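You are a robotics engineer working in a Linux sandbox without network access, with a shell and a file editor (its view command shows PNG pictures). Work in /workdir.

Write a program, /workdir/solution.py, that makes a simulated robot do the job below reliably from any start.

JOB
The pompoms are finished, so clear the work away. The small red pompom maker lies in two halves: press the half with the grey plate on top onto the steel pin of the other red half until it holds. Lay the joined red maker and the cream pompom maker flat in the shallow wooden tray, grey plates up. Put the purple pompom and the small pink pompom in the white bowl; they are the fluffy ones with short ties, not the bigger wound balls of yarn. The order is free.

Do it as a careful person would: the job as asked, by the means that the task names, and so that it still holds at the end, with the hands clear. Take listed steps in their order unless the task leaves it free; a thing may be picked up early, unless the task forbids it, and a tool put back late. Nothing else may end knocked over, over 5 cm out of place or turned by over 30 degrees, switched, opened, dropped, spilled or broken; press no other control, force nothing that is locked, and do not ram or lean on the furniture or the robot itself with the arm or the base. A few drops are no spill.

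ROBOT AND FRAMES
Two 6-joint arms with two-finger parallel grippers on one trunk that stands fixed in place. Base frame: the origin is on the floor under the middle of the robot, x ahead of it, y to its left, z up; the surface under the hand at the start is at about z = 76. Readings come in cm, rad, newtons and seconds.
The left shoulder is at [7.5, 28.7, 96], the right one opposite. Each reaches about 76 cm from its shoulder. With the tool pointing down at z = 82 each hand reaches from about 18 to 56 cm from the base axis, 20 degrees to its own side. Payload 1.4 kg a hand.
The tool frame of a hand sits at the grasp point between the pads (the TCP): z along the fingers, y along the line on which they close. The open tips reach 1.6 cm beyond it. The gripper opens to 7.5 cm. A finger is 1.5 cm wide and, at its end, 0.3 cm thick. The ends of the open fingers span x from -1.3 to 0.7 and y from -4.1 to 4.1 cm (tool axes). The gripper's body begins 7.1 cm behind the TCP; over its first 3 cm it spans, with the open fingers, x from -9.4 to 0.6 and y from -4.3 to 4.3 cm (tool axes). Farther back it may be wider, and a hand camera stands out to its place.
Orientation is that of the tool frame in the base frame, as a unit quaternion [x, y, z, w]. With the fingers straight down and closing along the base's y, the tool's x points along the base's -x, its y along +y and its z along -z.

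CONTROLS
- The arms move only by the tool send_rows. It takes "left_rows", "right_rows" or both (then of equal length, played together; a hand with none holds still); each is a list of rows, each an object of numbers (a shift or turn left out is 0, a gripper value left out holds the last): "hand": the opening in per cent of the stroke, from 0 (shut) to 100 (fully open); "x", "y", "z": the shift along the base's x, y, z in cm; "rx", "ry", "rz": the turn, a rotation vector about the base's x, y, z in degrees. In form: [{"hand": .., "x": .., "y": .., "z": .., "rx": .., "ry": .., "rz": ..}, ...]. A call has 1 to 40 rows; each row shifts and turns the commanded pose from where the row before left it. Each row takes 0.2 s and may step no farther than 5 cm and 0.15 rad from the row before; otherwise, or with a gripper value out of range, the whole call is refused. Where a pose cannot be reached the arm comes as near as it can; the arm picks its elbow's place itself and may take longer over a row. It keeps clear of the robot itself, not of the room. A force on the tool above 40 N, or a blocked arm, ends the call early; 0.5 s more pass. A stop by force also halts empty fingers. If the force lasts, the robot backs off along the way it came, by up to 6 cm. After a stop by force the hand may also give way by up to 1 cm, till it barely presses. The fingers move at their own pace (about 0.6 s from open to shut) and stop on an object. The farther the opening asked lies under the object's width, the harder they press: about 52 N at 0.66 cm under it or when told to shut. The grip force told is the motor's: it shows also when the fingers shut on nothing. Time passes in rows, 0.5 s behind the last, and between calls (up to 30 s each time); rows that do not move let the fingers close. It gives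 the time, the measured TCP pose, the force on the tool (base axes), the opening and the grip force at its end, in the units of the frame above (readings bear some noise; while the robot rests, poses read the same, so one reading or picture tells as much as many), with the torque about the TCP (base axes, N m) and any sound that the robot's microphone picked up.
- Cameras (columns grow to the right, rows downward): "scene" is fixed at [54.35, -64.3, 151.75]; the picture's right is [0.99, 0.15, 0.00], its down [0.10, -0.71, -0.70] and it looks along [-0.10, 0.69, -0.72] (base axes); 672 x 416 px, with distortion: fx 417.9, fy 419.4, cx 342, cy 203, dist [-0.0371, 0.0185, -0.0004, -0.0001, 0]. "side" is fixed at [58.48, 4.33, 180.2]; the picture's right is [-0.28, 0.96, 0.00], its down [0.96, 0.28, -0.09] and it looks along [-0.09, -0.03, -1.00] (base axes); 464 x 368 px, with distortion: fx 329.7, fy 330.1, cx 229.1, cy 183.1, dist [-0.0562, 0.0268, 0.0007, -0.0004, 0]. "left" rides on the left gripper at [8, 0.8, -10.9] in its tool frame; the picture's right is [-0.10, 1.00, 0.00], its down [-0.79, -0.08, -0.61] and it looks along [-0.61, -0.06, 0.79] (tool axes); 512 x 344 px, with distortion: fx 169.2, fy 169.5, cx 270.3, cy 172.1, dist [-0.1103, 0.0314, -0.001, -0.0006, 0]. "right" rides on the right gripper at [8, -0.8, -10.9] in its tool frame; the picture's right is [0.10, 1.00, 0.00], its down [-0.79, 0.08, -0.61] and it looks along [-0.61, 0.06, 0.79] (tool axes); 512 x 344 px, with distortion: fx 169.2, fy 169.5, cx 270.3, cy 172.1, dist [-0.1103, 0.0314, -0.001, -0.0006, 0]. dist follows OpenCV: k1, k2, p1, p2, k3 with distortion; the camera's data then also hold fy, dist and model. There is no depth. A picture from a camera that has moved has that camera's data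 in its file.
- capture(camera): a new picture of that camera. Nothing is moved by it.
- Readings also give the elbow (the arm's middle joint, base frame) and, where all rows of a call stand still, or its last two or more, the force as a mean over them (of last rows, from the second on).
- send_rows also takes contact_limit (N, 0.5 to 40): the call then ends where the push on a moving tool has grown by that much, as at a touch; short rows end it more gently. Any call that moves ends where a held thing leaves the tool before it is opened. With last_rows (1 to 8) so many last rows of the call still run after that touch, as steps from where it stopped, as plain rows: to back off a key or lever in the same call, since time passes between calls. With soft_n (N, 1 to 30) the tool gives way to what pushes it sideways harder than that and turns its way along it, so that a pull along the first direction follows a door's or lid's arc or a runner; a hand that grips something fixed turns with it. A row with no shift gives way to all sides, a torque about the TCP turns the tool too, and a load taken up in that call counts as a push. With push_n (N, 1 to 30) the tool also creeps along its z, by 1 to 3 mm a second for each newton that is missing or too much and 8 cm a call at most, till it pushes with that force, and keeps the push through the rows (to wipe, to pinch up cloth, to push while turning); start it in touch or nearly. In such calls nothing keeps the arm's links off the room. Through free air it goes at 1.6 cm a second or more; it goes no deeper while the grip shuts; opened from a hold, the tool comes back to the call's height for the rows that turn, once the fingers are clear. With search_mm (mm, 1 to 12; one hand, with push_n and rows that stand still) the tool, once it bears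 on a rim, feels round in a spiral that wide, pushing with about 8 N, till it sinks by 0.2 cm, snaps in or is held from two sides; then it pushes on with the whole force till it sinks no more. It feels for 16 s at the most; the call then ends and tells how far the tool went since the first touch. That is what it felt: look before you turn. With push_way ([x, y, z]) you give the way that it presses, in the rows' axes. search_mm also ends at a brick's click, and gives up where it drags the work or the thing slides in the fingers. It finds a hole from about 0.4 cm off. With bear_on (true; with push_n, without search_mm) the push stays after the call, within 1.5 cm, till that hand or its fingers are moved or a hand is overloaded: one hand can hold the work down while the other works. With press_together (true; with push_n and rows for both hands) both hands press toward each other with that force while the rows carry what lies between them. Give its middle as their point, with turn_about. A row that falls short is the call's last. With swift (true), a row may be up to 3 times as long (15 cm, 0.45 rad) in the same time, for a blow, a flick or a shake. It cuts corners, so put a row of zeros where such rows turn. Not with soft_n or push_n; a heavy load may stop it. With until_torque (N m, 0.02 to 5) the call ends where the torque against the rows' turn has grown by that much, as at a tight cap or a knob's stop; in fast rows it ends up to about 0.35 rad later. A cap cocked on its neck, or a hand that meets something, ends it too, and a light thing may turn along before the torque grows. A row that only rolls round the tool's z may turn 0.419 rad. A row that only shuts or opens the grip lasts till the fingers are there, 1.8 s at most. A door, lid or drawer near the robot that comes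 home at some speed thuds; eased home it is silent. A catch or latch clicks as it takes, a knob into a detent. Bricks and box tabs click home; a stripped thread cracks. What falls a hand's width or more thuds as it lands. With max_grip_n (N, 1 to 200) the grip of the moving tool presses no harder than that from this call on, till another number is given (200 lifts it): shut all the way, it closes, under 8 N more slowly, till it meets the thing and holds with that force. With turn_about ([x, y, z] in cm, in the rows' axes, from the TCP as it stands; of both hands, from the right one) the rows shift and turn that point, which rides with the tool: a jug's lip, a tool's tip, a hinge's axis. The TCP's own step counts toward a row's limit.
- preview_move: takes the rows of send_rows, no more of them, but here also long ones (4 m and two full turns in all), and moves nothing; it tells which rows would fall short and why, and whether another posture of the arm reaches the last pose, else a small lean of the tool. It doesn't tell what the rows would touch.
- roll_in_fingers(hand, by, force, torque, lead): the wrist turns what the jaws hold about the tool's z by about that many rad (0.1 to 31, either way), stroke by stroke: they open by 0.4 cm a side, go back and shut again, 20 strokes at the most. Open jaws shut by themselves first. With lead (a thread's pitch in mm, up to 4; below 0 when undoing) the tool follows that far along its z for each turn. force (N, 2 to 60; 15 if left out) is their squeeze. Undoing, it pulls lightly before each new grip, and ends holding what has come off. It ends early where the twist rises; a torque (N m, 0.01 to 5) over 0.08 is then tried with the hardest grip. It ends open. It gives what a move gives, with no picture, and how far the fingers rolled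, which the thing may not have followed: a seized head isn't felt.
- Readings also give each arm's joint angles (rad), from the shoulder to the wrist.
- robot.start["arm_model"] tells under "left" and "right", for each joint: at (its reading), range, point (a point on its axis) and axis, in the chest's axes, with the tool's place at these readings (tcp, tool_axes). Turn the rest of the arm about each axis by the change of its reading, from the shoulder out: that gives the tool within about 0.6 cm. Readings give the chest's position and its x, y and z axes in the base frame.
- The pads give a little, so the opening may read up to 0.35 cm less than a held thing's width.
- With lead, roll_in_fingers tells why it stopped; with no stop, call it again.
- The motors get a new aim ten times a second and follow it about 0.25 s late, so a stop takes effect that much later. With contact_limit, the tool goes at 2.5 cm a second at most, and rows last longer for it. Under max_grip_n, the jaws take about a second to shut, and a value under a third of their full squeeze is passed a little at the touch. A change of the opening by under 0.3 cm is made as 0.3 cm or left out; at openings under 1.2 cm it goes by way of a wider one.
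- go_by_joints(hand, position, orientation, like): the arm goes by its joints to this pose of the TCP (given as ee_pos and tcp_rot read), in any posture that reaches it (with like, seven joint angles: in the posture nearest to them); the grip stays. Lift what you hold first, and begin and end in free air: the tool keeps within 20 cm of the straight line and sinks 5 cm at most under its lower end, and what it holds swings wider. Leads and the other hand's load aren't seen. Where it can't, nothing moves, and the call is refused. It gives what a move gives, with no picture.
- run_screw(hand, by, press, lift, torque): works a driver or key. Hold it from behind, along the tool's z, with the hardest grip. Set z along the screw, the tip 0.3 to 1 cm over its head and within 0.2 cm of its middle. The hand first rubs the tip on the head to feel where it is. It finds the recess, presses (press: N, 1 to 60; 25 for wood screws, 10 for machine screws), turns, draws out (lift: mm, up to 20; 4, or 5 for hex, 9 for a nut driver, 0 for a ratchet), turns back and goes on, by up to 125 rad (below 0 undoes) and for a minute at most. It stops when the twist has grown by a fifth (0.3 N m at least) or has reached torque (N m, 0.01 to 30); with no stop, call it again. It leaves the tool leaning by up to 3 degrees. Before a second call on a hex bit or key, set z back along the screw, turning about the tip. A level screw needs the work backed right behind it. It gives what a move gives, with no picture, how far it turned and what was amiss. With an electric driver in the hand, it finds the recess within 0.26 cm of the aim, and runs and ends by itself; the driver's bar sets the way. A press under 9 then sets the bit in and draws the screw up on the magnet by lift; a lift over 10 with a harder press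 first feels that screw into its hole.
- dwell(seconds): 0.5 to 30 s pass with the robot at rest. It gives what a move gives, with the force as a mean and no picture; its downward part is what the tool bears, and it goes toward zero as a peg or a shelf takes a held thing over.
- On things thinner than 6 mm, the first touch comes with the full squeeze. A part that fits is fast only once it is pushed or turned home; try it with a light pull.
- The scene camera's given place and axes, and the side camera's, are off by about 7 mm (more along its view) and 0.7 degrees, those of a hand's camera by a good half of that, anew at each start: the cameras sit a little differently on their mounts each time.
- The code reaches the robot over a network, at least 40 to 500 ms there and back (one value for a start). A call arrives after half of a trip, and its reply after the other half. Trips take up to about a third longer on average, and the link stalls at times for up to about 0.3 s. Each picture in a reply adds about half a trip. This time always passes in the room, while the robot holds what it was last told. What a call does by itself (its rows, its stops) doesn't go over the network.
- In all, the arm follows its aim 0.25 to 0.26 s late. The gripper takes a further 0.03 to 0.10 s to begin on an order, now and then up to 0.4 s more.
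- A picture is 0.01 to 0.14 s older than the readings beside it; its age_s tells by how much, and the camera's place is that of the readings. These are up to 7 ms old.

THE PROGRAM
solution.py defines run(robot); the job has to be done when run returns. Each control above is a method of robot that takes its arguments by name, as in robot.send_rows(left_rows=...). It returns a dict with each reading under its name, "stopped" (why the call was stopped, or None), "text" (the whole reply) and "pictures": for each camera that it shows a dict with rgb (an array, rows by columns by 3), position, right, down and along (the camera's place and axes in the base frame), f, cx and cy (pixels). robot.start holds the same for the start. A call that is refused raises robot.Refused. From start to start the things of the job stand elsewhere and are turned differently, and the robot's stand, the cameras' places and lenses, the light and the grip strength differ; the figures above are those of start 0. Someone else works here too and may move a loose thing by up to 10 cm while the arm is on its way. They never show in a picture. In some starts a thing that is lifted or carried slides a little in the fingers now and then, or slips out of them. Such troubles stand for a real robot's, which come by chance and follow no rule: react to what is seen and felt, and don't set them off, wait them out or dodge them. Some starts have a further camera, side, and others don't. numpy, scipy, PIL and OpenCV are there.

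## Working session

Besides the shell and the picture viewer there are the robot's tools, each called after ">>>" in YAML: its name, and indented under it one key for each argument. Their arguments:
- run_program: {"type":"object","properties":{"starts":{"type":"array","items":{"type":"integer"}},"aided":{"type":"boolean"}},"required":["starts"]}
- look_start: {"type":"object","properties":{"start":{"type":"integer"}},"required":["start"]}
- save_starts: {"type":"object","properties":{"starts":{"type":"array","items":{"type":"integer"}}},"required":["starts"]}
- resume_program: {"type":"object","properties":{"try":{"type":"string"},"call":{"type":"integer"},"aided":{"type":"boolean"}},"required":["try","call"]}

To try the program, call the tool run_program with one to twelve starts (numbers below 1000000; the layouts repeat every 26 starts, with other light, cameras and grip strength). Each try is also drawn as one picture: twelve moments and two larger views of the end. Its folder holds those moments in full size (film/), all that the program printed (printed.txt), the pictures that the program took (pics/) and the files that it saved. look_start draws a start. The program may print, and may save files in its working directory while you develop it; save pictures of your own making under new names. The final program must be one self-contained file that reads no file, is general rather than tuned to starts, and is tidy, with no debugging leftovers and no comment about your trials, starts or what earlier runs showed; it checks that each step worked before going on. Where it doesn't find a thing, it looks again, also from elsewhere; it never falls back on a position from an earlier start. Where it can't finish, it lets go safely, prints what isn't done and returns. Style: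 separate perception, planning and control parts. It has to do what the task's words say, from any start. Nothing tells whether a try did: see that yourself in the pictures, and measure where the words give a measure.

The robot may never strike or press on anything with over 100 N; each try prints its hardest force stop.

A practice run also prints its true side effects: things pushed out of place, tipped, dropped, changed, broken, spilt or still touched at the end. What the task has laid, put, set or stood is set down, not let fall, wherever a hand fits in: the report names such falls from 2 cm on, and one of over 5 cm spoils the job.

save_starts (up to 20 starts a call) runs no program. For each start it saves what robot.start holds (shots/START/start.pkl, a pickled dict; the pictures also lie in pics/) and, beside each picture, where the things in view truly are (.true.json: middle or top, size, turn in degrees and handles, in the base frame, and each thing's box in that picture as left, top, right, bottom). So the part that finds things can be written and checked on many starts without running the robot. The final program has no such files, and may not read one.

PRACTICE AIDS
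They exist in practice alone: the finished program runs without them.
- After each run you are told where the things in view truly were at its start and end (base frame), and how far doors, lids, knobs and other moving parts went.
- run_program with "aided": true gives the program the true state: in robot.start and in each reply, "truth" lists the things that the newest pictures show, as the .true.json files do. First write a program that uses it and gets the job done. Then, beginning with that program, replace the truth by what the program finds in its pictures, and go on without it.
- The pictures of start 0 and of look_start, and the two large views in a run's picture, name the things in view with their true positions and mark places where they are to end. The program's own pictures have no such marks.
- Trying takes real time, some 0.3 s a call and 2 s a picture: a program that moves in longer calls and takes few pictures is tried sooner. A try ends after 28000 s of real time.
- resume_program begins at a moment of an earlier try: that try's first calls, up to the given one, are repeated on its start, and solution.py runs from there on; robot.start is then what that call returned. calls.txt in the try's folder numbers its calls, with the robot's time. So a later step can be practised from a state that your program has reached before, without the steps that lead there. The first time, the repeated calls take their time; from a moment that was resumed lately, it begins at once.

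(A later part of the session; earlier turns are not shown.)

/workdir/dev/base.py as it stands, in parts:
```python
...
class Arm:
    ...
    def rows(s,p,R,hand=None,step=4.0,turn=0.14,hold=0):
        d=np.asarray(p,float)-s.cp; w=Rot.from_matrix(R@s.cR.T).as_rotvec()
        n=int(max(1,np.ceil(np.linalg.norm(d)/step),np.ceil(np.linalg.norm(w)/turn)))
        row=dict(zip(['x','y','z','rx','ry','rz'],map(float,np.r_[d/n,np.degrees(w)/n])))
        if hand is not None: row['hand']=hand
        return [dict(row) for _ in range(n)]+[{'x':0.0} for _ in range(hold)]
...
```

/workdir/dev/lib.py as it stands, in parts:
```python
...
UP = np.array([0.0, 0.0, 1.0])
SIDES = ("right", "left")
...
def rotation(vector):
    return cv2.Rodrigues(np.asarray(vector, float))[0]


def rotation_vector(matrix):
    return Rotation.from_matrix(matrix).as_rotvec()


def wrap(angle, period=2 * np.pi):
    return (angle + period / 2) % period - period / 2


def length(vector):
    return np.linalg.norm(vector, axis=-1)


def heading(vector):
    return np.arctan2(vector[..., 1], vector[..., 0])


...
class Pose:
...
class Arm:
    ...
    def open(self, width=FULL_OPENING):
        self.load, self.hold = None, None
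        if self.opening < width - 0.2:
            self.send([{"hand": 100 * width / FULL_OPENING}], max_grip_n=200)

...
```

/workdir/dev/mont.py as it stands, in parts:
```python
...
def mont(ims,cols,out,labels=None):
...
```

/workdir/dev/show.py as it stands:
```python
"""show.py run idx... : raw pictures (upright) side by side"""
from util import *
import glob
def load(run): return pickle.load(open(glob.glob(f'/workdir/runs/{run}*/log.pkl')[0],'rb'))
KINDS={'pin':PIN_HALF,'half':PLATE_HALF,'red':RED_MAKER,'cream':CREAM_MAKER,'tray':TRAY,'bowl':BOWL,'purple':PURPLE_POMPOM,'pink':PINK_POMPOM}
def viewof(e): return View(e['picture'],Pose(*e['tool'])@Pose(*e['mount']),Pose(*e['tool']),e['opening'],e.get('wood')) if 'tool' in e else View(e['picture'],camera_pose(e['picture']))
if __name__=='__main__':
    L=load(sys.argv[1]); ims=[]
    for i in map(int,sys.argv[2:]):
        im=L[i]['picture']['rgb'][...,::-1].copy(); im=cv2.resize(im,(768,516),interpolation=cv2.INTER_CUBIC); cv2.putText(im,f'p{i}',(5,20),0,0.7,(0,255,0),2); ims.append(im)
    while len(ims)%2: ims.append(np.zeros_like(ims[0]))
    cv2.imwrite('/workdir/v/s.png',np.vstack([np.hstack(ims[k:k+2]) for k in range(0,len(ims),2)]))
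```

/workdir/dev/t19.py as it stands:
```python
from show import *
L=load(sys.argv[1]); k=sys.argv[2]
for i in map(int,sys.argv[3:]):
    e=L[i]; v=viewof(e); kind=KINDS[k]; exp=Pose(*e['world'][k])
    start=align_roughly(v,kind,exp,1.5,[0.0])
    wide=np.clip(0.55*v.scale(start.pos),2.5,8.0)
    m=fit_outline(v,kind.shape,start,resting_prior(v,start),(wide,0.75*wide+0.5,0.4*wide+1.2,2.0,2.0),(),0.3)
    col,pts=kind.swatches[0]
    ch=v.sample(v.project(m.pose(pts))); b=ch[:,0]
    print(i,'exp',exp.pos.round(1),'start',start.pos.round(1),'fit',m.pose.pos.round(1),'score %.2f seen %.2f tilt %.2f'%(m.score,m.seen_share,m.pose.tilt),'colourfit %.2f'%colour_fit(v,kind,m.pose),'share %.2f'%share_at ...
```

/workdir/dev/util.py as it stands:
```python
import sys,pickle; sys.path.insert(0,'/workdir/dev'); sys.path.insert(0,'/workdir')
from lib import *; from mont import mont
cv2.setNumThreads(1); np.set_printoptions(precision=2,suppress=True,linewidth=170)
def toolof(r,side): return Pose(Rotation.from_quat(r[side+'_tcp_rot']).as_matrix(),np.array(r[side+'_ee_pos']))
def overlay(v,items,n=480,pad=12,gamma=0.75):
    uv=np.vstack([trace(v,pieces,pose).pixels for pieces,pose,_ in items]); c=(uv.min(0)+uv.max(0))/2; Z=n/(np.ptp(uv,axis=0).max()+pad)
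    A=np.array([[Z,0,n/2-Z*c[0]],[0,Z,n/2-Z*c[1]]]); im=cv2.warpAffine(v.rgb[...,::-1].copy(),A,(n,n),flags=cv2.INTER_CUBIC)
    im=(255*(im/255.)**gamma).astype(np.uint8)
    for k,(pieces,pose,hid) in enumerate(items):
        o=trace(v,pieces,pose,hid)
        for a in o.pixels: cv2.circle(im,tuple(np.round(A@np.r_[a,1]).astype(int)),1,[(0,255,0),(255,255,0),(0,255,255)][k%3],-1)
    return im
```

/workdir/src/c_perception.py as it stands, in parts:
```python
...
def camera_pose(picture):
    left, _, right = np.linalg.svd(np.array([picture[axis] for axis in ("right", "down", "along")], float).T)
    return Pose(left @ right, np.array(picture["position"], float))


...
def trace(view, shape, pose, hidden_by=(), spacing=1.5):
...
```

```bash
cd /workdir/dev && awk '$1>=221 && $1<=236' ../runs/013_start13/moves.txt; awk '$1>=255 && $1<=283' ../runs/013_start13/moves.txt | cut -c1-130; python3 t19.py 013_start13 purple 31 34 37 43 44;  python3 t19.py 013_start10 purple 34 35 36; python3 - <<'EOF'
from show import *
ims=[]
for run,i in [('013_start13',31),('013_start13',34),('013_start13',45),('013_start10',36),('013_start10',38),('013_start10',47)]:
    ims.append(load(run)[i]['picture']['rgb'][...,::-1].copy())
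mont(ims,3,'/workdir/v/s.png',['13:31','13:34','13:45','10:36','10:38','10:47'])
EOF
```

```text
221 r open pos [ 23.84 -46.52  97.85] lag [ 0.26 -0.17 -0.15] [-0.2 -0.   0. ] F [2.4, -1.8, 1.0] w 7.5 0.0 t 202.0
222 r travel<hover_over pos [69.67 -5.81 88.17] lag [-0.07 -0.02 -0.2 ] [ 0.2 -0.2 -0.2] F [-1.8, -0.5, -0.5] w 7.5 0.0 t 304.0
224 r relax<recover pos [69.55 -5.92 87.62] lag [-0.12 -0.11 -0.55] [-0.2  0.7  0.2] F [-4.5, -2.9, -0.8] w 7.5 0.0 t 305.2
224 r open pos [69.55 -5.92 87.62] lag [-0.12 -0.11 -0.55] [-0.2  0.7  0.2] F [-4.5, -2.9, -0.8] w 7.5 0.0 t 305.2
225 l relax<recover pos [23.88 46.53 98.09] lag [-0.05 -0.04  0.  ] [-0.3  0.1  0.1] F [0.2, -1.0, -2.3] w 7.5 0.0 t 306.1
225 l open pos [23.88 46.53 98.09] lag [-0.05 -0.04  0.  ] [-0.3  0.1  0.1] F [0.2, -1.0, -2.3] w 7.5 0.0 t 306.1
226 r travel<park pos [ 23.83 -46.55  97.86] lag [ 0.25 -0.2  -0.14] [-0.2 -0.1  0.1] F [2.3, -1.8, 1.3] w 7.5 0.1 t 313.8
228 r open pos [ 23.83 -46.55  97.86] lag [ 0.25 -0.2  -0.14] [-0.2 -0.1  0.1] F [2.3, -1.8, 1.3] w 7.5 0.1 t 313.8
229 r travel<hover_over pos [68.92 -5.72 87.83] lag [-0.52 -0.11 -1.16] [-0.3  1.2  0.2] F [-7.2, -3.6, -2.8] w 7.5 0.1 t 329.1
231 r approach<take pos [70.72 -4.54 88.29] lag [-0.03  0.24  0.56] [ 0.2 -0.6  0. ] F [7.7, 2.8, 0.6] w 7.5 0.0 t 331.2
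232 r approach<take pos [71.25 -4.34 86.12] lag [0.11 0.22 0.34] [ 0.6 -1.  -0. ] F [-14.2, -5.7, 0.6] w 7.5 0.1 t 332.3
233 r approach<take pos [70.81 -4.52 84.55] lag [-0.34 -0.04 -0.79] [-0.1  0.7 -0.3] F [-28.6, -12.1, -2.3] w 7.5 0.0 t 333.2
235 r relax<recover pos [69.52 -4.95 81.06] lag [-0.76 -0.46 -2.72] [-1.4  3.4 -0.1] F [14.7, 6.1, -2.8] w 7.5 0.1 t 334.9
235 r open pos [69.52 -4.95 81.06] lag [-0.76 -0.46 -2.72] [-1.4  3.4 -0.1] F [14.7, 6.1, -2.8] w 7.5 0.1 t 334.9
236 r rise<recover pos [68.95 -5.18 90.9 ] lag [ 0.07 -0.13 -0.88] [-0.4  0.8  0. ] F [3.8, 1.6, -2.2] w 7.5 0.0 t 337.1
236 r open pos [68.95 -5.18 90.9 ] lag [ 0.07 -0.13 -0.88] [-0.4  0.8  0. ] F [3.8, 1.6, -2.2] w 7.5 0.0 t 337.1
255 r travel<hover_over pos [69.35 -5.53 88.59] lag [-0.25 -0.38 -0.41] [-0.8  1.4  0.2] F [10.2, 4.4, 0.0] w 7.5 0.1 t 409.6
257 r approach<take pos [70.7  -4.43 88.35] lag [ 0.19 -0.36  0.77] [-0.1 -0.4  0. ] F [-14.5, -6.6, 0.2] w 7.5 0.1 t 411.6
258 r approach<take pos [70.5  -4.11 86.68] lag [ 0.1  -0.32  0.5 ] [-0.3 -0.2  0.2] F [4.8, 1.8, -0.5] w 7.5 0.0 t 412.8
260 r approach<take pos [70.14 -3.78 85.81] lag [-0.   -0.34 -0.37] [-0.8  0.5  0.6] F [8.5, 3.8, -0.6] w 7.5 0.0 t 414.2
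261 r approach<take pos [70.27 -3.69 86.91] lag [ 0.08 -0.32 -0.25] [-0.6  0.5  0.4] F [-9.4, -4.6, 0.1] w 7.5 0.2 t 415.1
263 r lower<take pos [70.42 -3.57 87.21] lag [ 0.24 -0.26  0.45] [-0.3 -0.   0.5] F [7.9, 3.3, 0.9] w 7.5 0.1 t 416.5
264 r lower<take pos [69.99 -3.69 85.5 ] lag [-0.09 -0.37 -0.96] [-0.7  1.3  0.4] F [9.5, 3.0, 0.5] w 7.5 0.0 t 417.4
265 r lower<take pos [70.33 -3.54 85.65] lag [ 0.12 -0.28 -0.13] [-0.5  0.7  0.4] F [13.1, 4.4, -0.4] w 7.5 0.1 t 418.3
266 r lower<take pos [70.11 -3.65 84.69] lag [-0.05 -0.38 -0.74] [-0.7  1.4  0.5] F [6.5, 2.8, -0.3] w 7.5 0.0 t 419.2
267 r lower<take pos [70.28 -3.59 84.27] lag [ 0.06 -0.36 -0.56] [-0.7  1.   0.1] F [5.8, 2.4, -0.8] w 7.5 0.1 t 420.1
268 r lower<take pos [70.2  -3.54 83.73] lag [-0.   -0.31 -0.58] [-0.9  1.1  0. ] F [9.6, 2.7, -0.1] w 7.5 0.0 t 421.0
269 r lower<take pos [70.17 -3.53 83.38] lag [-0.05 -0.29 -0.4 ] [-0.8  0.9 -0.1] F [2.2, 0.6, -0.5] w 7.5 0.1 t 421.8
270 r lower<take pos [70.18 -3.48 83.33] lag [-0.08 -0.22  0.01] [-0.5  0.9  0.2] F [-2.7, -1.7, 1.4] w 7.5 0.0 t 422.7
271 r lower<take pos [70.37 -3.41 83.51] lag [ 0.09 -0.1   0.49] [-0.1  0.3  0.2] F [10.0, 4.3, 0.4] w 7.5 0.2 t 423.6
272 r lower<take pos [70.37 -3.45 83.13] lag [ 0.15 -0.06  0.41] [-0.1 -0.1  0.3] F [-2.6, -1.5, 0.6] w 7.5 0.0 t 424.5
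273 r lower<take pos [70.2  -3.48 82.97] lag [ 0.05 -0.03  0.55] [-0.2 -0.1  0.4] F [-12.0, -5.1, 1.6] w 7.5 0.1 t 425.4
274 r lower<take pos [70.34 -3.45 83.05] lag [0.17 0.05 0.93] [ 0.2 -0.3  0.3] F [-10.4, -4.0, 0.3] w 7.5 0.0 t 426.4
275 r lower<take pos [70.29 -3.4  82.89] lag [0.12 0.1  1.07] [ 0.1 -0.2  0.4] F [-13.2, -5.9, 1.2] w 7.5 0.1 t 427.3
276 r lower<take pos [70.43 -3.47 82.85] lag [0.26 0.03 1.33] [ 0.1 -0.5  0.2] F [0.8, -0.1, 1.6] w 7.5 0.0 t 428.2
277 r lower<take pos [70.38 -3.46 82.4 ] lag [0.21 0.04 1.18] [ 0.1 -0.2  0.3] F [0.4, 1.0, 2.0] w 7.5 0.0 t 429.1
278 r lower<take pos [70.25 -3.51 81.78] lag [ 0.08 -0.01  0.86] [-0.1  0.   0.4] F [-14.5, -6.4, 2.1] w 7.5 0.1 t 429.9
279 r lower<take pos [70.29 -3.54 81.54] lag [ 0.13 -0.01  0.92] [-0.   0.   0.3] F [-3.3, -1.6, 1.9] w 7.5 0.0 t 430.8
280 r lower<take pos [70.33 -3.54 81.41] lag [ 0.17 -0.01  1.09] [ 0.1 -0.2  0.4] F [-12.9, -5.2, 1.9] w 7.5 0.1 t 431.7
281 r lower<take pos [70.31 -3.54 81.25] lag [ 0.15 -0.01  1.09] [-0.1 -0.1  0.5] F [-10.4, -4.3, 2.4] w 7.5 0.1 t 432.6
283 r rise<take pos [69.89 -3.78 82.21] lag [-0.27 -0.25 -1.51] [-0.9  1.3  0.3] F [-0.1, 0.1, -3.0] w 1.77 5.1 t 439.1
31 exp [70.4 -5.6 76. ] start [73.4 -6.3 76. ] fit [72.4 -6.2 76.7] score 0.24 seen 1.00 tilt 0.02 colourfit 0.00 share 0.00 br 0.74 [ 0.   -0.01] wood [116. 104.  89.]
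34 exp [70.4 -5.6 76. ] start [72.7 -3.9 76. ] fit [72.3 -3.8 76.6] score 0.30 seen 1.00 tilt 0.02 colourfit 1.00 share 0.91 br 0.11 [0.1  0.98] wood [131. 118. 100.]
37 exp [70.5 -4.9 76. ] start [68.7 -5.9 76. ] fit [67.2 -6.  76.3] score 0.08 seen 0.34 tilt 0.00 colourfit 0.00 share 0.00 br 0.82 [0. 0.] wood [116. 104.  89.]
43 exp [70.5 -4.9 76. ] start [73.4 -3.3 76. ] fit [71.8 -3.4 77.8] score 0.79 seen 1.00 tilt 0.04 colourfit 1.00 share 1.00 br 0.19 [0.12 1.18] wood [128. 114.  96.]
44 exp [71.5 -3.8 77.7] start [72.2 -3.  77.7] fit [71.5 -3.2 78. ] score 0.94 seen 1.00 tilt 0.05 colourfit 1.00 share 1.00 br 0.19 [0.13 1.2 ] wood [129. 115.  98.]
34 exp [66.1 -5.7 76. ] start [64.2 -5.9 76. ] fit [65.4 -5.4 75.1] score 0.97 seen 1.00 tilt 0.09 colourfit 1.00 share 1.00 br 0.28 [0.15 1.27] wood [141. 116.  89.]
35 exp [64.4 -6.  75.2] start [65.1 -5.7 75.2] fit [65.2 -5.6 74.9] score 0.96 seen 1.00 tilt 0.03 colourfit 1.00 share 1.00 br 0.26 [0.15 1.28] wood [142. 116.  89.]
36 exp [65.6 -5.5 75. ] start [65.2 -5.6 75. ] fit [65.8 -5.5 74.6] score 0.95 seen 1.00 tilt 0.04 colourfit 1.00 share 1.00 br 0.24 [0.16 1.21] wood [146. 120.  92.]
```

View /workdir/v/s.png

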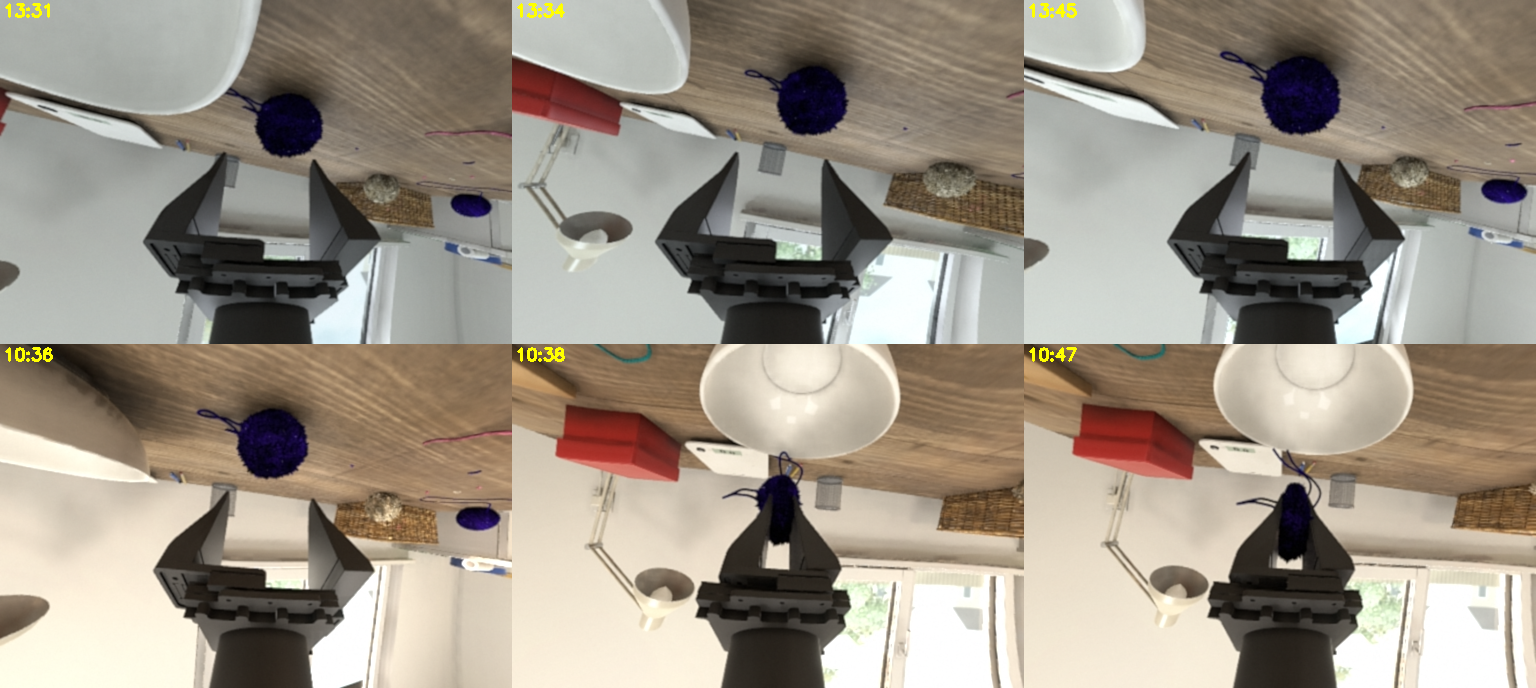

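```bash
cd /workdir/dev && awk '$1>=741 && $1<=748' ../runs/013_start10/moves.txt | cut -c1-130; cat > t24.py <<'EOF'
"""tilt statistics: total skew per look on flat things"""
from show import *
import glob,re
ALL={}
for run in sorted(glob.glob('/workdir/runs/01[23]*')):
    L=pickle.load(open(run+'/log.pkl','rb')); rows=[]
    for line in open(run+'/trace.txt'):
        m=re.match(r'\s+#\d+ p(\d+) see (half|pin|red|cream|tray|bowl) (\d\.\d+) s\S+ \[(.*?)\] d \[.*?\] tilt \[(.*?)\]',line)
        if not m: continue
        i=int(m[1]); e=L[i]
        if rows and rows[-1]['i']==i: continue
        tool=Pose(*e['tool']); cam=camera_pose(e['picture']); t=np.radians([float(x) for x in m[5].split()]+[0])
        # raw tool rotation from the picture's nominal camera
        rows.append(dict(i=i,side=e['camera'],kind=m[2],cam=cam.rot,tool=tool,turn=t,z=float(m[4].split()[2]),load=e['load']))
    # nominal mount: from first look (skew = I)
    for side in SIDES:
        R=[r for r in rows if r['side']==side]
        if not R: continue
        M=R[0]['tool'].rot.T@R[0]['cam']
        for r in R:
            raw=r['cam']@M.T; r['raw']=raw; r['skew']=rotation_vector(rotation(r['turn'])@r['tool'].rot@raw.T)
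    ALL[run.split('/')[-1]]=rows
pickle.dump(ALL,open('/workdir/v/tilts.pkl','wb'))
for name in sys.argv[1:]:
    print(name)
    for r in ALL[name][:34]:
        base=np.array([7.5,28.7*(1 if r['side']=='left' else -1),0]); b=heading(r['tool'].pos-base); az=heading(r['raw'][:,1])-np.pi/2
        print(' ',r['i'],r['side'][0],r['kind'],r['load'] or '-','d%.0f'%length((r['tool'].pos-base)[:2]),'b%.0f az%.0f lean%.0f'%(np.degrees(b),np.degrees(wrap(az-b)),np.degrees(np.arccos(-r['raw'][2,2]))),'armframe',np.degrees(rotation(-b*UP)@r['skew'])[:2].round(1),'z %.1f'%(r['z']-76))
EOF
python3 t24.py 013_start10 013_start13
```

```text
742 r lower<take pos [52.92 13.07 81.08] lag [-0.13 -0.07  1.27] [ 0.7 -0.1 -0.3] F [-5.0, -3.0, 1.5] w 7.51 0.1 t 1030.9
743 r lower<take pos [52.95 13.08 80.83] lag [-0.1  -0.06  1.32] [ 0.8 -0.2 -0.4] F [-1.9, -2.2, 0.5] w 7.51 0.0 t 1031.7
744 r lower<take pos [53.01 13.09 80.57] lag [-0.04 -0.05  1.36] [ 0.8 -0.2 -0.4] F [5.9, 4.6, 1.8] w 7.51 0.1 t 1032.6
745 r lower<take pos [53.   13.11 80.43] lag [-0.05 -0.03  1.52] [ 0.9 -0.3 -0.3] F [-0.6, 0.6, 1.8] w 7.51 0.0 t 1033.4
746 r lower<take pos [52.91 13.06 79.99] lag [-0.14 -0.08  1.38] [ 0.8 -0.2 -0.4] F [-4.2, -3.2, 2.1] w 7.51 0.0 t 1034.2
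747 r lower<take pos [53.   13.14 79.92] lag [-0.05 -0.    1.61] [ 0.9 -0.3 -0.3] F [-0.1, -0.5, 1.2] w 7.51 0.0 t 1035.0
748 r relax<take pos [52.42 12.61 79.12] lag [-0.58 -0.53 -0.8 ] [-0.7  1.1 -0.3] F [4.9, 4.5, -1.9] w 7.51 0.1 t 1036.1
013_start10
  2 r half - d33 b19 az70 lean10 armframe [ 2.3 -6.1] z -0.6
  3 r half - d35 b18 az70 lean7 armframe [ 3.9 -7. ] z -0.3
  4 r half - d35 b17 az71 lean7 armframe [ 3.9 -7.3] z -0.3
  6 r pin half d50 b18 az-20 lean11 armframe [ 2.9 -4.5] z -0.3
  7 r pin half d49 b20 az-23 lean10 armframe [ 0.3 -3.5] z -0.1
  13 r half - d36 b33 az0 lean20 armframe [-0.8 -6.9] z -0.7
  14 r half - d37 b32 az-0 lean13 armframe [-0.7 -7.5] z -0.6
  16 r pin half d52 b20 az-18 lean20 armframe [-1.1 -3.3] z -0.5
  20 r tray red d50 b63 az5 lean22 armframe [-1.6 -4.4] z -0.8
  22 l tray - d29 b-18 az-1 lean10 armframe [ 1.2 -1.2] z -0.3
  25 l cream - d57 b-29 az-30 lean36 armframe [ 0.2 -1.5] z -0.2
  26 l cream - d57 b-29 az-33 lean34 armframe [ 0.8 -1.3] z -0.1
  27 l cream - d56 b-29 az-33 lean34 armframe [ 0.1 -1.2] z -0.1
  29 l tray cream d30 b-8 az-27 lean34 armframe [ 0.7 -0.8] z -0.4
  31 l tray - d28 b-15 az-2 lean10 armframe [ 1.1 -1.1] z -0.3
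  232 l tray - d27 b-19 az-1 lean1 armframe [ 1.5 -1.3] z -0.2
013_start13
  2 r half - d40 b16 az84 lean14 armframe [-1.2  2.1] z -0.2
  3 r half - d40 b18 az77 lean13 armframe [-1.3  4.1] z -0.4
  4 r half - d40 b19 az77 lean13 armframe [-2.1  4.9] z -0.3
  6 r pin half d38 b45 az100 lean14 armframe [-0.7  3.9] z 0.0
  15 r red - d35 b26 az50 lean0 armframe [-1.8  2.6] z -0.4
  16 r red - d36 b27 az43 lean3 armframe [-1.5  4. ] z -0.5
  18 r tray red d49 b61 az-110 lean0 armframe [-1.2  4.6] z 0.4
  20 l tray - d32 b-25 az-0 lean10 armframe [1.3 0.7] z -0.3
  23 l cream - d60 b-26 az-33 lean41 armframe [ 0.1 -0.9] z 0.4
  24 l cream - d61 b-27 az-22 lean41 armframe [ 1.3 -0.4] z 0.3
  26 l tray cream d38 b-20 az-48 lean41 armframe [ 1.  -0.6] z -0.1
  28 l tray - d34 b-27 az-1 lean10 armframe [1.4 0.8] z -0.2
  47 r bowl purple d54 b11 az-11 lean27 armframe [-3.8  6. ] z 0.5
  48 r bowl - d53 b11 az1 lean34 armframe [-4.3  5.3] z 0.9
  61 r bowl pink d49 b10 az20 lean20 armframe [-3.3  4.4] z 0.3
  62 r bowl - d52 b11 az2 lean33 armframe [-4.3  5.1] z 0.9
  65 l tray - d33 b-26 az-0 lean10 armframe [1.3 0.7] z -0.3
  66 r bowl - d53 b11 az1 lean36 armframe [-4.3  5.2] z 0.8
```

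```bash
cd /workdir && wc -l src/* && cat src/a_geometry.py src/b_shapes.py
```

```text
   93 src/a_geometry.py
  213 src/b_shapes.py
  625 src/c_perception.py
  394 src/d_planning.py
  184 src/e_control.py
  310 src/f_job.py
 1819 total
"""Clear the pompom work away: join the red maker, lay both makers in the tray, put both pompoms in the bowl.

The parts are geometry, shapes, perception, planning, control and the job itself. Lengths are in cm, angles in rad.
"""
import itertools
from collections import Counter, defaultdict
from contextlib import suppress
from dataclasses import dataclass
from functools import partial

import cv2
import numpy as np
from scipy.spatial.transform import Rotation

TABLE_Z = 76.0
UP = np.array([0.0, 0.0, 1.0])
SIDES = ("right", "left")


# ======================================================================================================== geometry

def rotation(vector):
    return cv2.Rodrigues(np.asarray(vector, float))[0]


def rotation_vector(matrix):
    return Rotation.from_matrix(matrix).as_rotvec()


def wrap(angle, period=2 * np.pi):
    return (angle + period / 2) % period - period / 2


def length(vector):
    return np.linalg.norm(vector, axis=-1)


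def heading(vector):
    return np.arctan2(vector[..., 1], vector[..., 0])


def along(angle):
    return np.array([np.cos(angle), np.sin(angle), 0.0])


def uprighting(normal):
    """The least rotation that turns the normal straight up."""
    axis = np.cross(normal, UP)
    return rotation(axis * np.arctan2(length(axis), normal[2]) / (length(axis) + 1e-12))


@dataclass(frozen=True)
class Pose:
    rot: np.ndarray
    pos: np.ndarray

    @staticmethod
    def flat(x, y, z, yaw=0.0):
        return Pose(rotation(yaw * UP), np.array([x, y, z], float))

    def __call__(self, points):
        return np.asarray(points, float) @ self.rot.T + self.pos

    def __matmul__(self, other):
        return Pose(self.rot @ other.rot, self(other.pos))

    def inverse(self):
        return Pose(self.rot.T, -self.rot.T @ self.pos)

    def shifted(self, step):
        return Pose(self.rot, self.pos + step)

    def turned(self, matrix, about=None):
        about = self.pos if about is None else about
        return Pose(matrix @ self.rot, about + matrix @ (self.pos - about))

    @property
    def normal(self):
        return self.rot[:, 2]

    @property
    def yaw(self):
        return heading(self.rot[:, 0])

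    @property
    def tilt(self):
        return np.arccos(np.clip(self.rot[2, 2], -1, 1))


def apart(one, other):
    return length((one.pos - other.pos)[:2])


# ========================================================================================================== shapes
# A thing's outline is that of a few convex pieces. Its frame stands on the table under its middle, x along its length.

MARK = -1

# How a picture's channels (brightness, red minus green, blue minus green, yellowness) drop outward across an edge.
RED_EDGE = (0, 7, 0, 0)
NOT_RED_EDGE = (0, -7, 0, 0)
GREY_EDGE = (0, -6, 6, 0)
GREY_ON_RED = (0, -8, 4, 0)
CREAM_EDGE = (0, -20, 3, 0)
GREY_ON_CREAM = (0, 0, 14, 0)
PURPLE_EDGE = (-1, 0, 1.5, -2)
PINK_EDGE = (0, 5, 2, 0)
WHITE_EDGE = (1, -5, 5, 0)
WHITE_RIM_EDGE = (4, -3, 3, 0)
YELLOW_EDGE = (0, 0, 0, 20)
DARK_EDGE = (-7, 0, 0, 0)
BRIGHT_EDGE = (6.5, 0, 0, 0)
SHADED_EDGE = (-4, 0, 0, 0)


@dataclass(frozen=True)
class Piece:
    """Pieces of one layer merge and hide those of lower layers; a mark hides nothing and is hidden by nothing."""
    points: np.ndarray
    layer: int
    edge: tuple
    edge_on_lower: tuple = None

    def moved(self, pose):
        return Piece(pose(self.points), self.layer, self.edge, self.edge_on_lower)


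@dataclass(frozen=True)
class Strips:
    """Long flat faces, as points on their edges: each with the point across the face, its run, facing and edge."""
    points: np.ndarray
    across: np.ndarray
    runs: np.ndarray
    facings: np.ndarray
    edges: np.ndarray


def circle(radius, z, x=0.0, y=0.0, count=24):
    angles = np.arange(count) * 2 * np.pi / count
    return np.c_[x + radius * np.cos(angles), y + radius * np.sin(angles), np.full(count, z)]


def lathe(profile, x=0.0, count=24):
    return np.vstack([circle(radius, z, x, 0.0, count) for radius, z in profile])


def prism(corners, *heights):
    return np.array([[x, y, z] for x, y in corners for z in heights], float)


def rectangle(half_x, half_y):
    return [(half_x, half_y), (-half_x, half_y), (-half_x, -half_y), (half_x, -half_y)]


def both_ends(points):
    return [points, points * [-1, -1, 1]]


def ball(radius, centre_z):
    rings = [(radius * np.cos(a), centre_z + radius * np.sin(a)) for a in np.linspace(-1.5, 1.5, 15)]
    return lathe(rings, count=32)


@dataclass(frozen=True)
class MakerSize:
    ring: float
    hinge: float
    disc: float
    bar: float
    hole: float
    hole_at: float
    logo: float


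RED_SIZE = MakerSize(ring=2.28, hinge=3.25, disc=1.68, bar=0.54, hole=0.24, hole_at=1.19, logo=0.27)
CREAM_SIZE = MakerSize(ring=3.28, hinge=4.25, disc=2.42, bar=0.56, hole=0.36, hole_at=1.72, logo=0.38)
HALF_HEIGHT = 1.6
JOINED_LIFT = 1.7
PIN_TOP = 2.6


def arch_solids(size):
    """The coloured parts of a half that lies on its plate."""
    ring, hinge = size.ring, size.hinge
    solids = [lathe([(ring, 0.79), (ring, 1.3), (ring - 0.1, 1.44), (ring - 0.35, 1.55), (ring - 0.7, 1.6)], count=64)]
    solids += both_ends(prism([(ring - 0.3, -0.3), (ring - 0.3, 0.3), (hinge, -0.3), (hinge, 0.3)], 0.24, 1.46))
    solids += both_ends(lathe([(0.49, 0.22), (0.49, 1.5)], hinge))
    tab = [(hinge + 0.35, 0.35), (hinge + 0.35, 0.5), (hinge + 1.03, 0.65), (hinge + 1.03, 0.79)]
    return solids + both_ends(prism(tab, 0.32, 1.46))


def lower_half(size, edge):
    return [Piece(solid, 0, edge) for solid in arch_solids(size)]


def upper_half(size, edge, plate_on_arch, lift=0.0):
    bar = [(size.bar, 0.0), (size.bar, 0.29)]
    plate = [lathe([(size.disc, 0.04), (size.disc, 0.08)], count=48),
             np.vstack([lathe(bar, size.hinge), lathe(bar, -size.hinge)])]
    hole_angles = [side * np.pi / 2 + step * 0.694 for side in (1, -1) for step in (-1, 0, 1)]
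    pieces = lower_half(size, edge) + [Piece(solid, 1, GREY_EDGE, plate_on_arch) for solid in plate]
    pieces += [Piece(circle(size.hole, 0.04, *size.hole_at * along(a)[:2]), MARK, DARK_EDGE) for a in hole_angles]
    pieces.append(Piece(circle(size.logo, 0.0), MARK, BRIGHT_EDGE))
    mirror = Pose(np.diag([1.0, 1.0, -1.0]), (HALF_HEIGHT + lift) * UP)
    return [piece.moved(mirror) for piece in pieces]


def pin_half():
    marks = [circle(0.87, 1.39, count=32)] + both_ends(circle(0.19, 1.48, RED_SIZE.hinge))
    return lower_half(RED_SIZE, RED_EDGE) + [Piece(mark, MARK, NOT_RED_EDGE) for mark in marks]


def whole_maker(size, edge, plate_on_arch):
    return lower_half(size, edge) + upper_half(size, edge, plate_on_arch, JOINED_LIFT)


def tray_strips():
    """The rim and the inner and outer walls of the tray."""
    outer, inner = (prism(rectangle(*half_size), 0.0) for half_size in (TRAY_OUTER, TRAY_INNER))
    rows = []
    for a, b in zip(range(4), (1, 2, 3, 0)):
        run = (outer[b] - outer[a]) / length(outer[b] - outer[a])
        outward = np.cross(run, UP)
        for share in np.linspace(0.06, 0.94, int(length(outer[b] - outer[a]))):
            outside, inside = (corners[a] + share * (corners[b] - corners[a]) for corners in (outer, inner))
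            outside_top, inside_top = outside + TRAY_HEIGHT * UP, inside + TRAY_HEIGHT * UP
            for one, other, facing, edge in [(outside_top, inside_top, UP, BRIGHT_EDGE),
                                             (outside_top, outside, outward, YELLOW_EDGE),
                                             (inside_top, inside + TRAY_FLOOR * UP, -outward, YELLOW_EDGE)]:
                rows += [(one, other, run, facing, edge), (other, one, run, facing, edge)]
    return Strips(*(np.array(column, float) for column in zip(*rows)))


@dataclass(frozen=True, eq=False)
class Kind:
    """A sort of thing. Swatches pair a colour with points that show it; confined colours end at its outline.

    It is gripped at grip_height, grip_depth behind the fingertips. A close look has to match it by least_score.
    """
    name: str
    form: str
    shape: object
    swatches: list
    radius: float
    height: float
    half_length: float = 0.0
    grip_height: float = 0.0
    grip_depth: float = 0.0
    confined: tuple = ()
    least_score: float = 0.45

    @property
    def middle(self):
        return self.grip_height * UP


def pompom(colour, radius, centre_z, edge):
    return Kind(f"{colour} pompom", "pompom", [Piece(ball(radius, centre_z), 0, edge)],
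                [(colour, circle(radius / 2, centre_z))], radius, centre_z + radius,
                grip_height=centre_z, grip_depth=1.6, confined=(colour,), least_score=0.3)


TRAY_OUTER, TRAY_INNER, TRAY_FLOOR, TRAY_HEIGHT = np.array([13.0, 8.5]), np.array([12.4, 7.9]), 0.4, 3.0
BOWL_OUTSIDE = np.array([(3.0, 0.0), (4.6, 1.0), (6.1, 2.7), (7.1, 4.8), (7.5, 6.8)])
BOWL_INSIDE = np.array([(2.7, 0.8), (4.4, 1.5), (5.7, 2.9), (6.7, 4.9), (7.1, 6.8)])
BOWL_RIM = circle(*BOWL_OUTSIDE[-1], count=48)

PIN_HALF = Kind("red half with the pin", "maker", pin_half(), [("red", circle(1.55, 1.5))],
                radius=2.28, height=PIN_TOP, half_length=4.4, grip_height=1.05, grip_depth=0.7)
PLATE_HALF = Kind("red half with the grey plate", "maker", upper_half(RED_SIZE, RED_EDGE, GREY_ON_RED),
                  [("grey", circle(0.6, 1.6))],
                  radius=2.28, height=1.6, half_length=4.4, grip_height=0.6, grip_depth=0.45)
RED_MAKER = Kind("red maker", "maker", whole_maker(RED_SIZE, RED_EDGE, GREY_ON_RED), [("grey", circle(0.6, 3.3))],
                 radius=2.28, height=3.3, half_length=4.4, grip_height=1.6, grip_depth=1.15)
CREAM_MAKER = Kind("cream maker", "maker", whole_maker(CREAM_SIZE, CREAM_EDGE, GREY_ON_CREAM),
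                   [("grey", circle(1.0, 3.3))], radius=3.28, height=3.3, half_length=5.4,
                   grip_height=1.6, grip_depth=1.15, confined=("grey", "orange"), least_score=0.35)
PURPLE_POMPOM = pompom("purple", 3.15, 2.6, PURPLE_EDGE)
PINK_POMPOM = pompom("pink", 2.25, 2.0, PINK_EDGE)
BOWL = Kind("white bowl", "bowl",
            [Piece(lathe(BOWL_OUTSIDE, count=48), 0, WHITE_EDGE), Piece(BOWL_RIM, MARK, WHITE_RIM_EDGE)],
            [("grey", circle(6.0, 6.8))], radius=7.5, height=6.8, least_score=0.55)
TRAY = Kind("wooden tray", "tray", tray_strips(), [("pale", circle(5.0, 1.5))],
            radius=TRAY_OUTER[1], height=TRAY_HEIGHT, half_length=TRAY_OUTER[0], least_score=0.55)
HOMES = {RED_MAKER: TRAY, CREAM_MAKER: TRAY, PURPLE_POMPOM: BOWL, PINK_POMPOM: BOWL}

# The hand, in its tool frame. A finger's sections are (z, least x, thickness); its straight edge lies at FINGER_EDGE.
FULL_OPENING = 7.5
FINGER_EDGE = 0.6
FINGER_SECTIONS = [(1.6, -0.6, 0.22), (0.0, -2.05, 0.5), (-1.0, -2.7, 0.68), (-2.0, -3.4, 1.08), (-4.0, -6.0, 1.93),
                   (-5.5, -9.4, 2.6)]
CAMERA_BOX = np.array([8.7, 0.0, -12.0])


def finger_solids(opening, sections=FINGER_SECTIONS):
    solids = []
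    for side, pair in itertools.product((1, -1), zip(sections, sections[1:])):
        solids.append(np.array([[x, side * (opening / 2 + y), z] for z, least, thickness in pair
                                for x in (least, FINGER_EDGE) for y in (0.0, thickness)]))
    return solids


def hand_solids(opening):
    return finger_solids(opening) + [prism([(-9.4, -5.0), (-9.4, 5.0), (0.8, -5.0), (0.8, 5.0)], -5.2, -10.0)]
```

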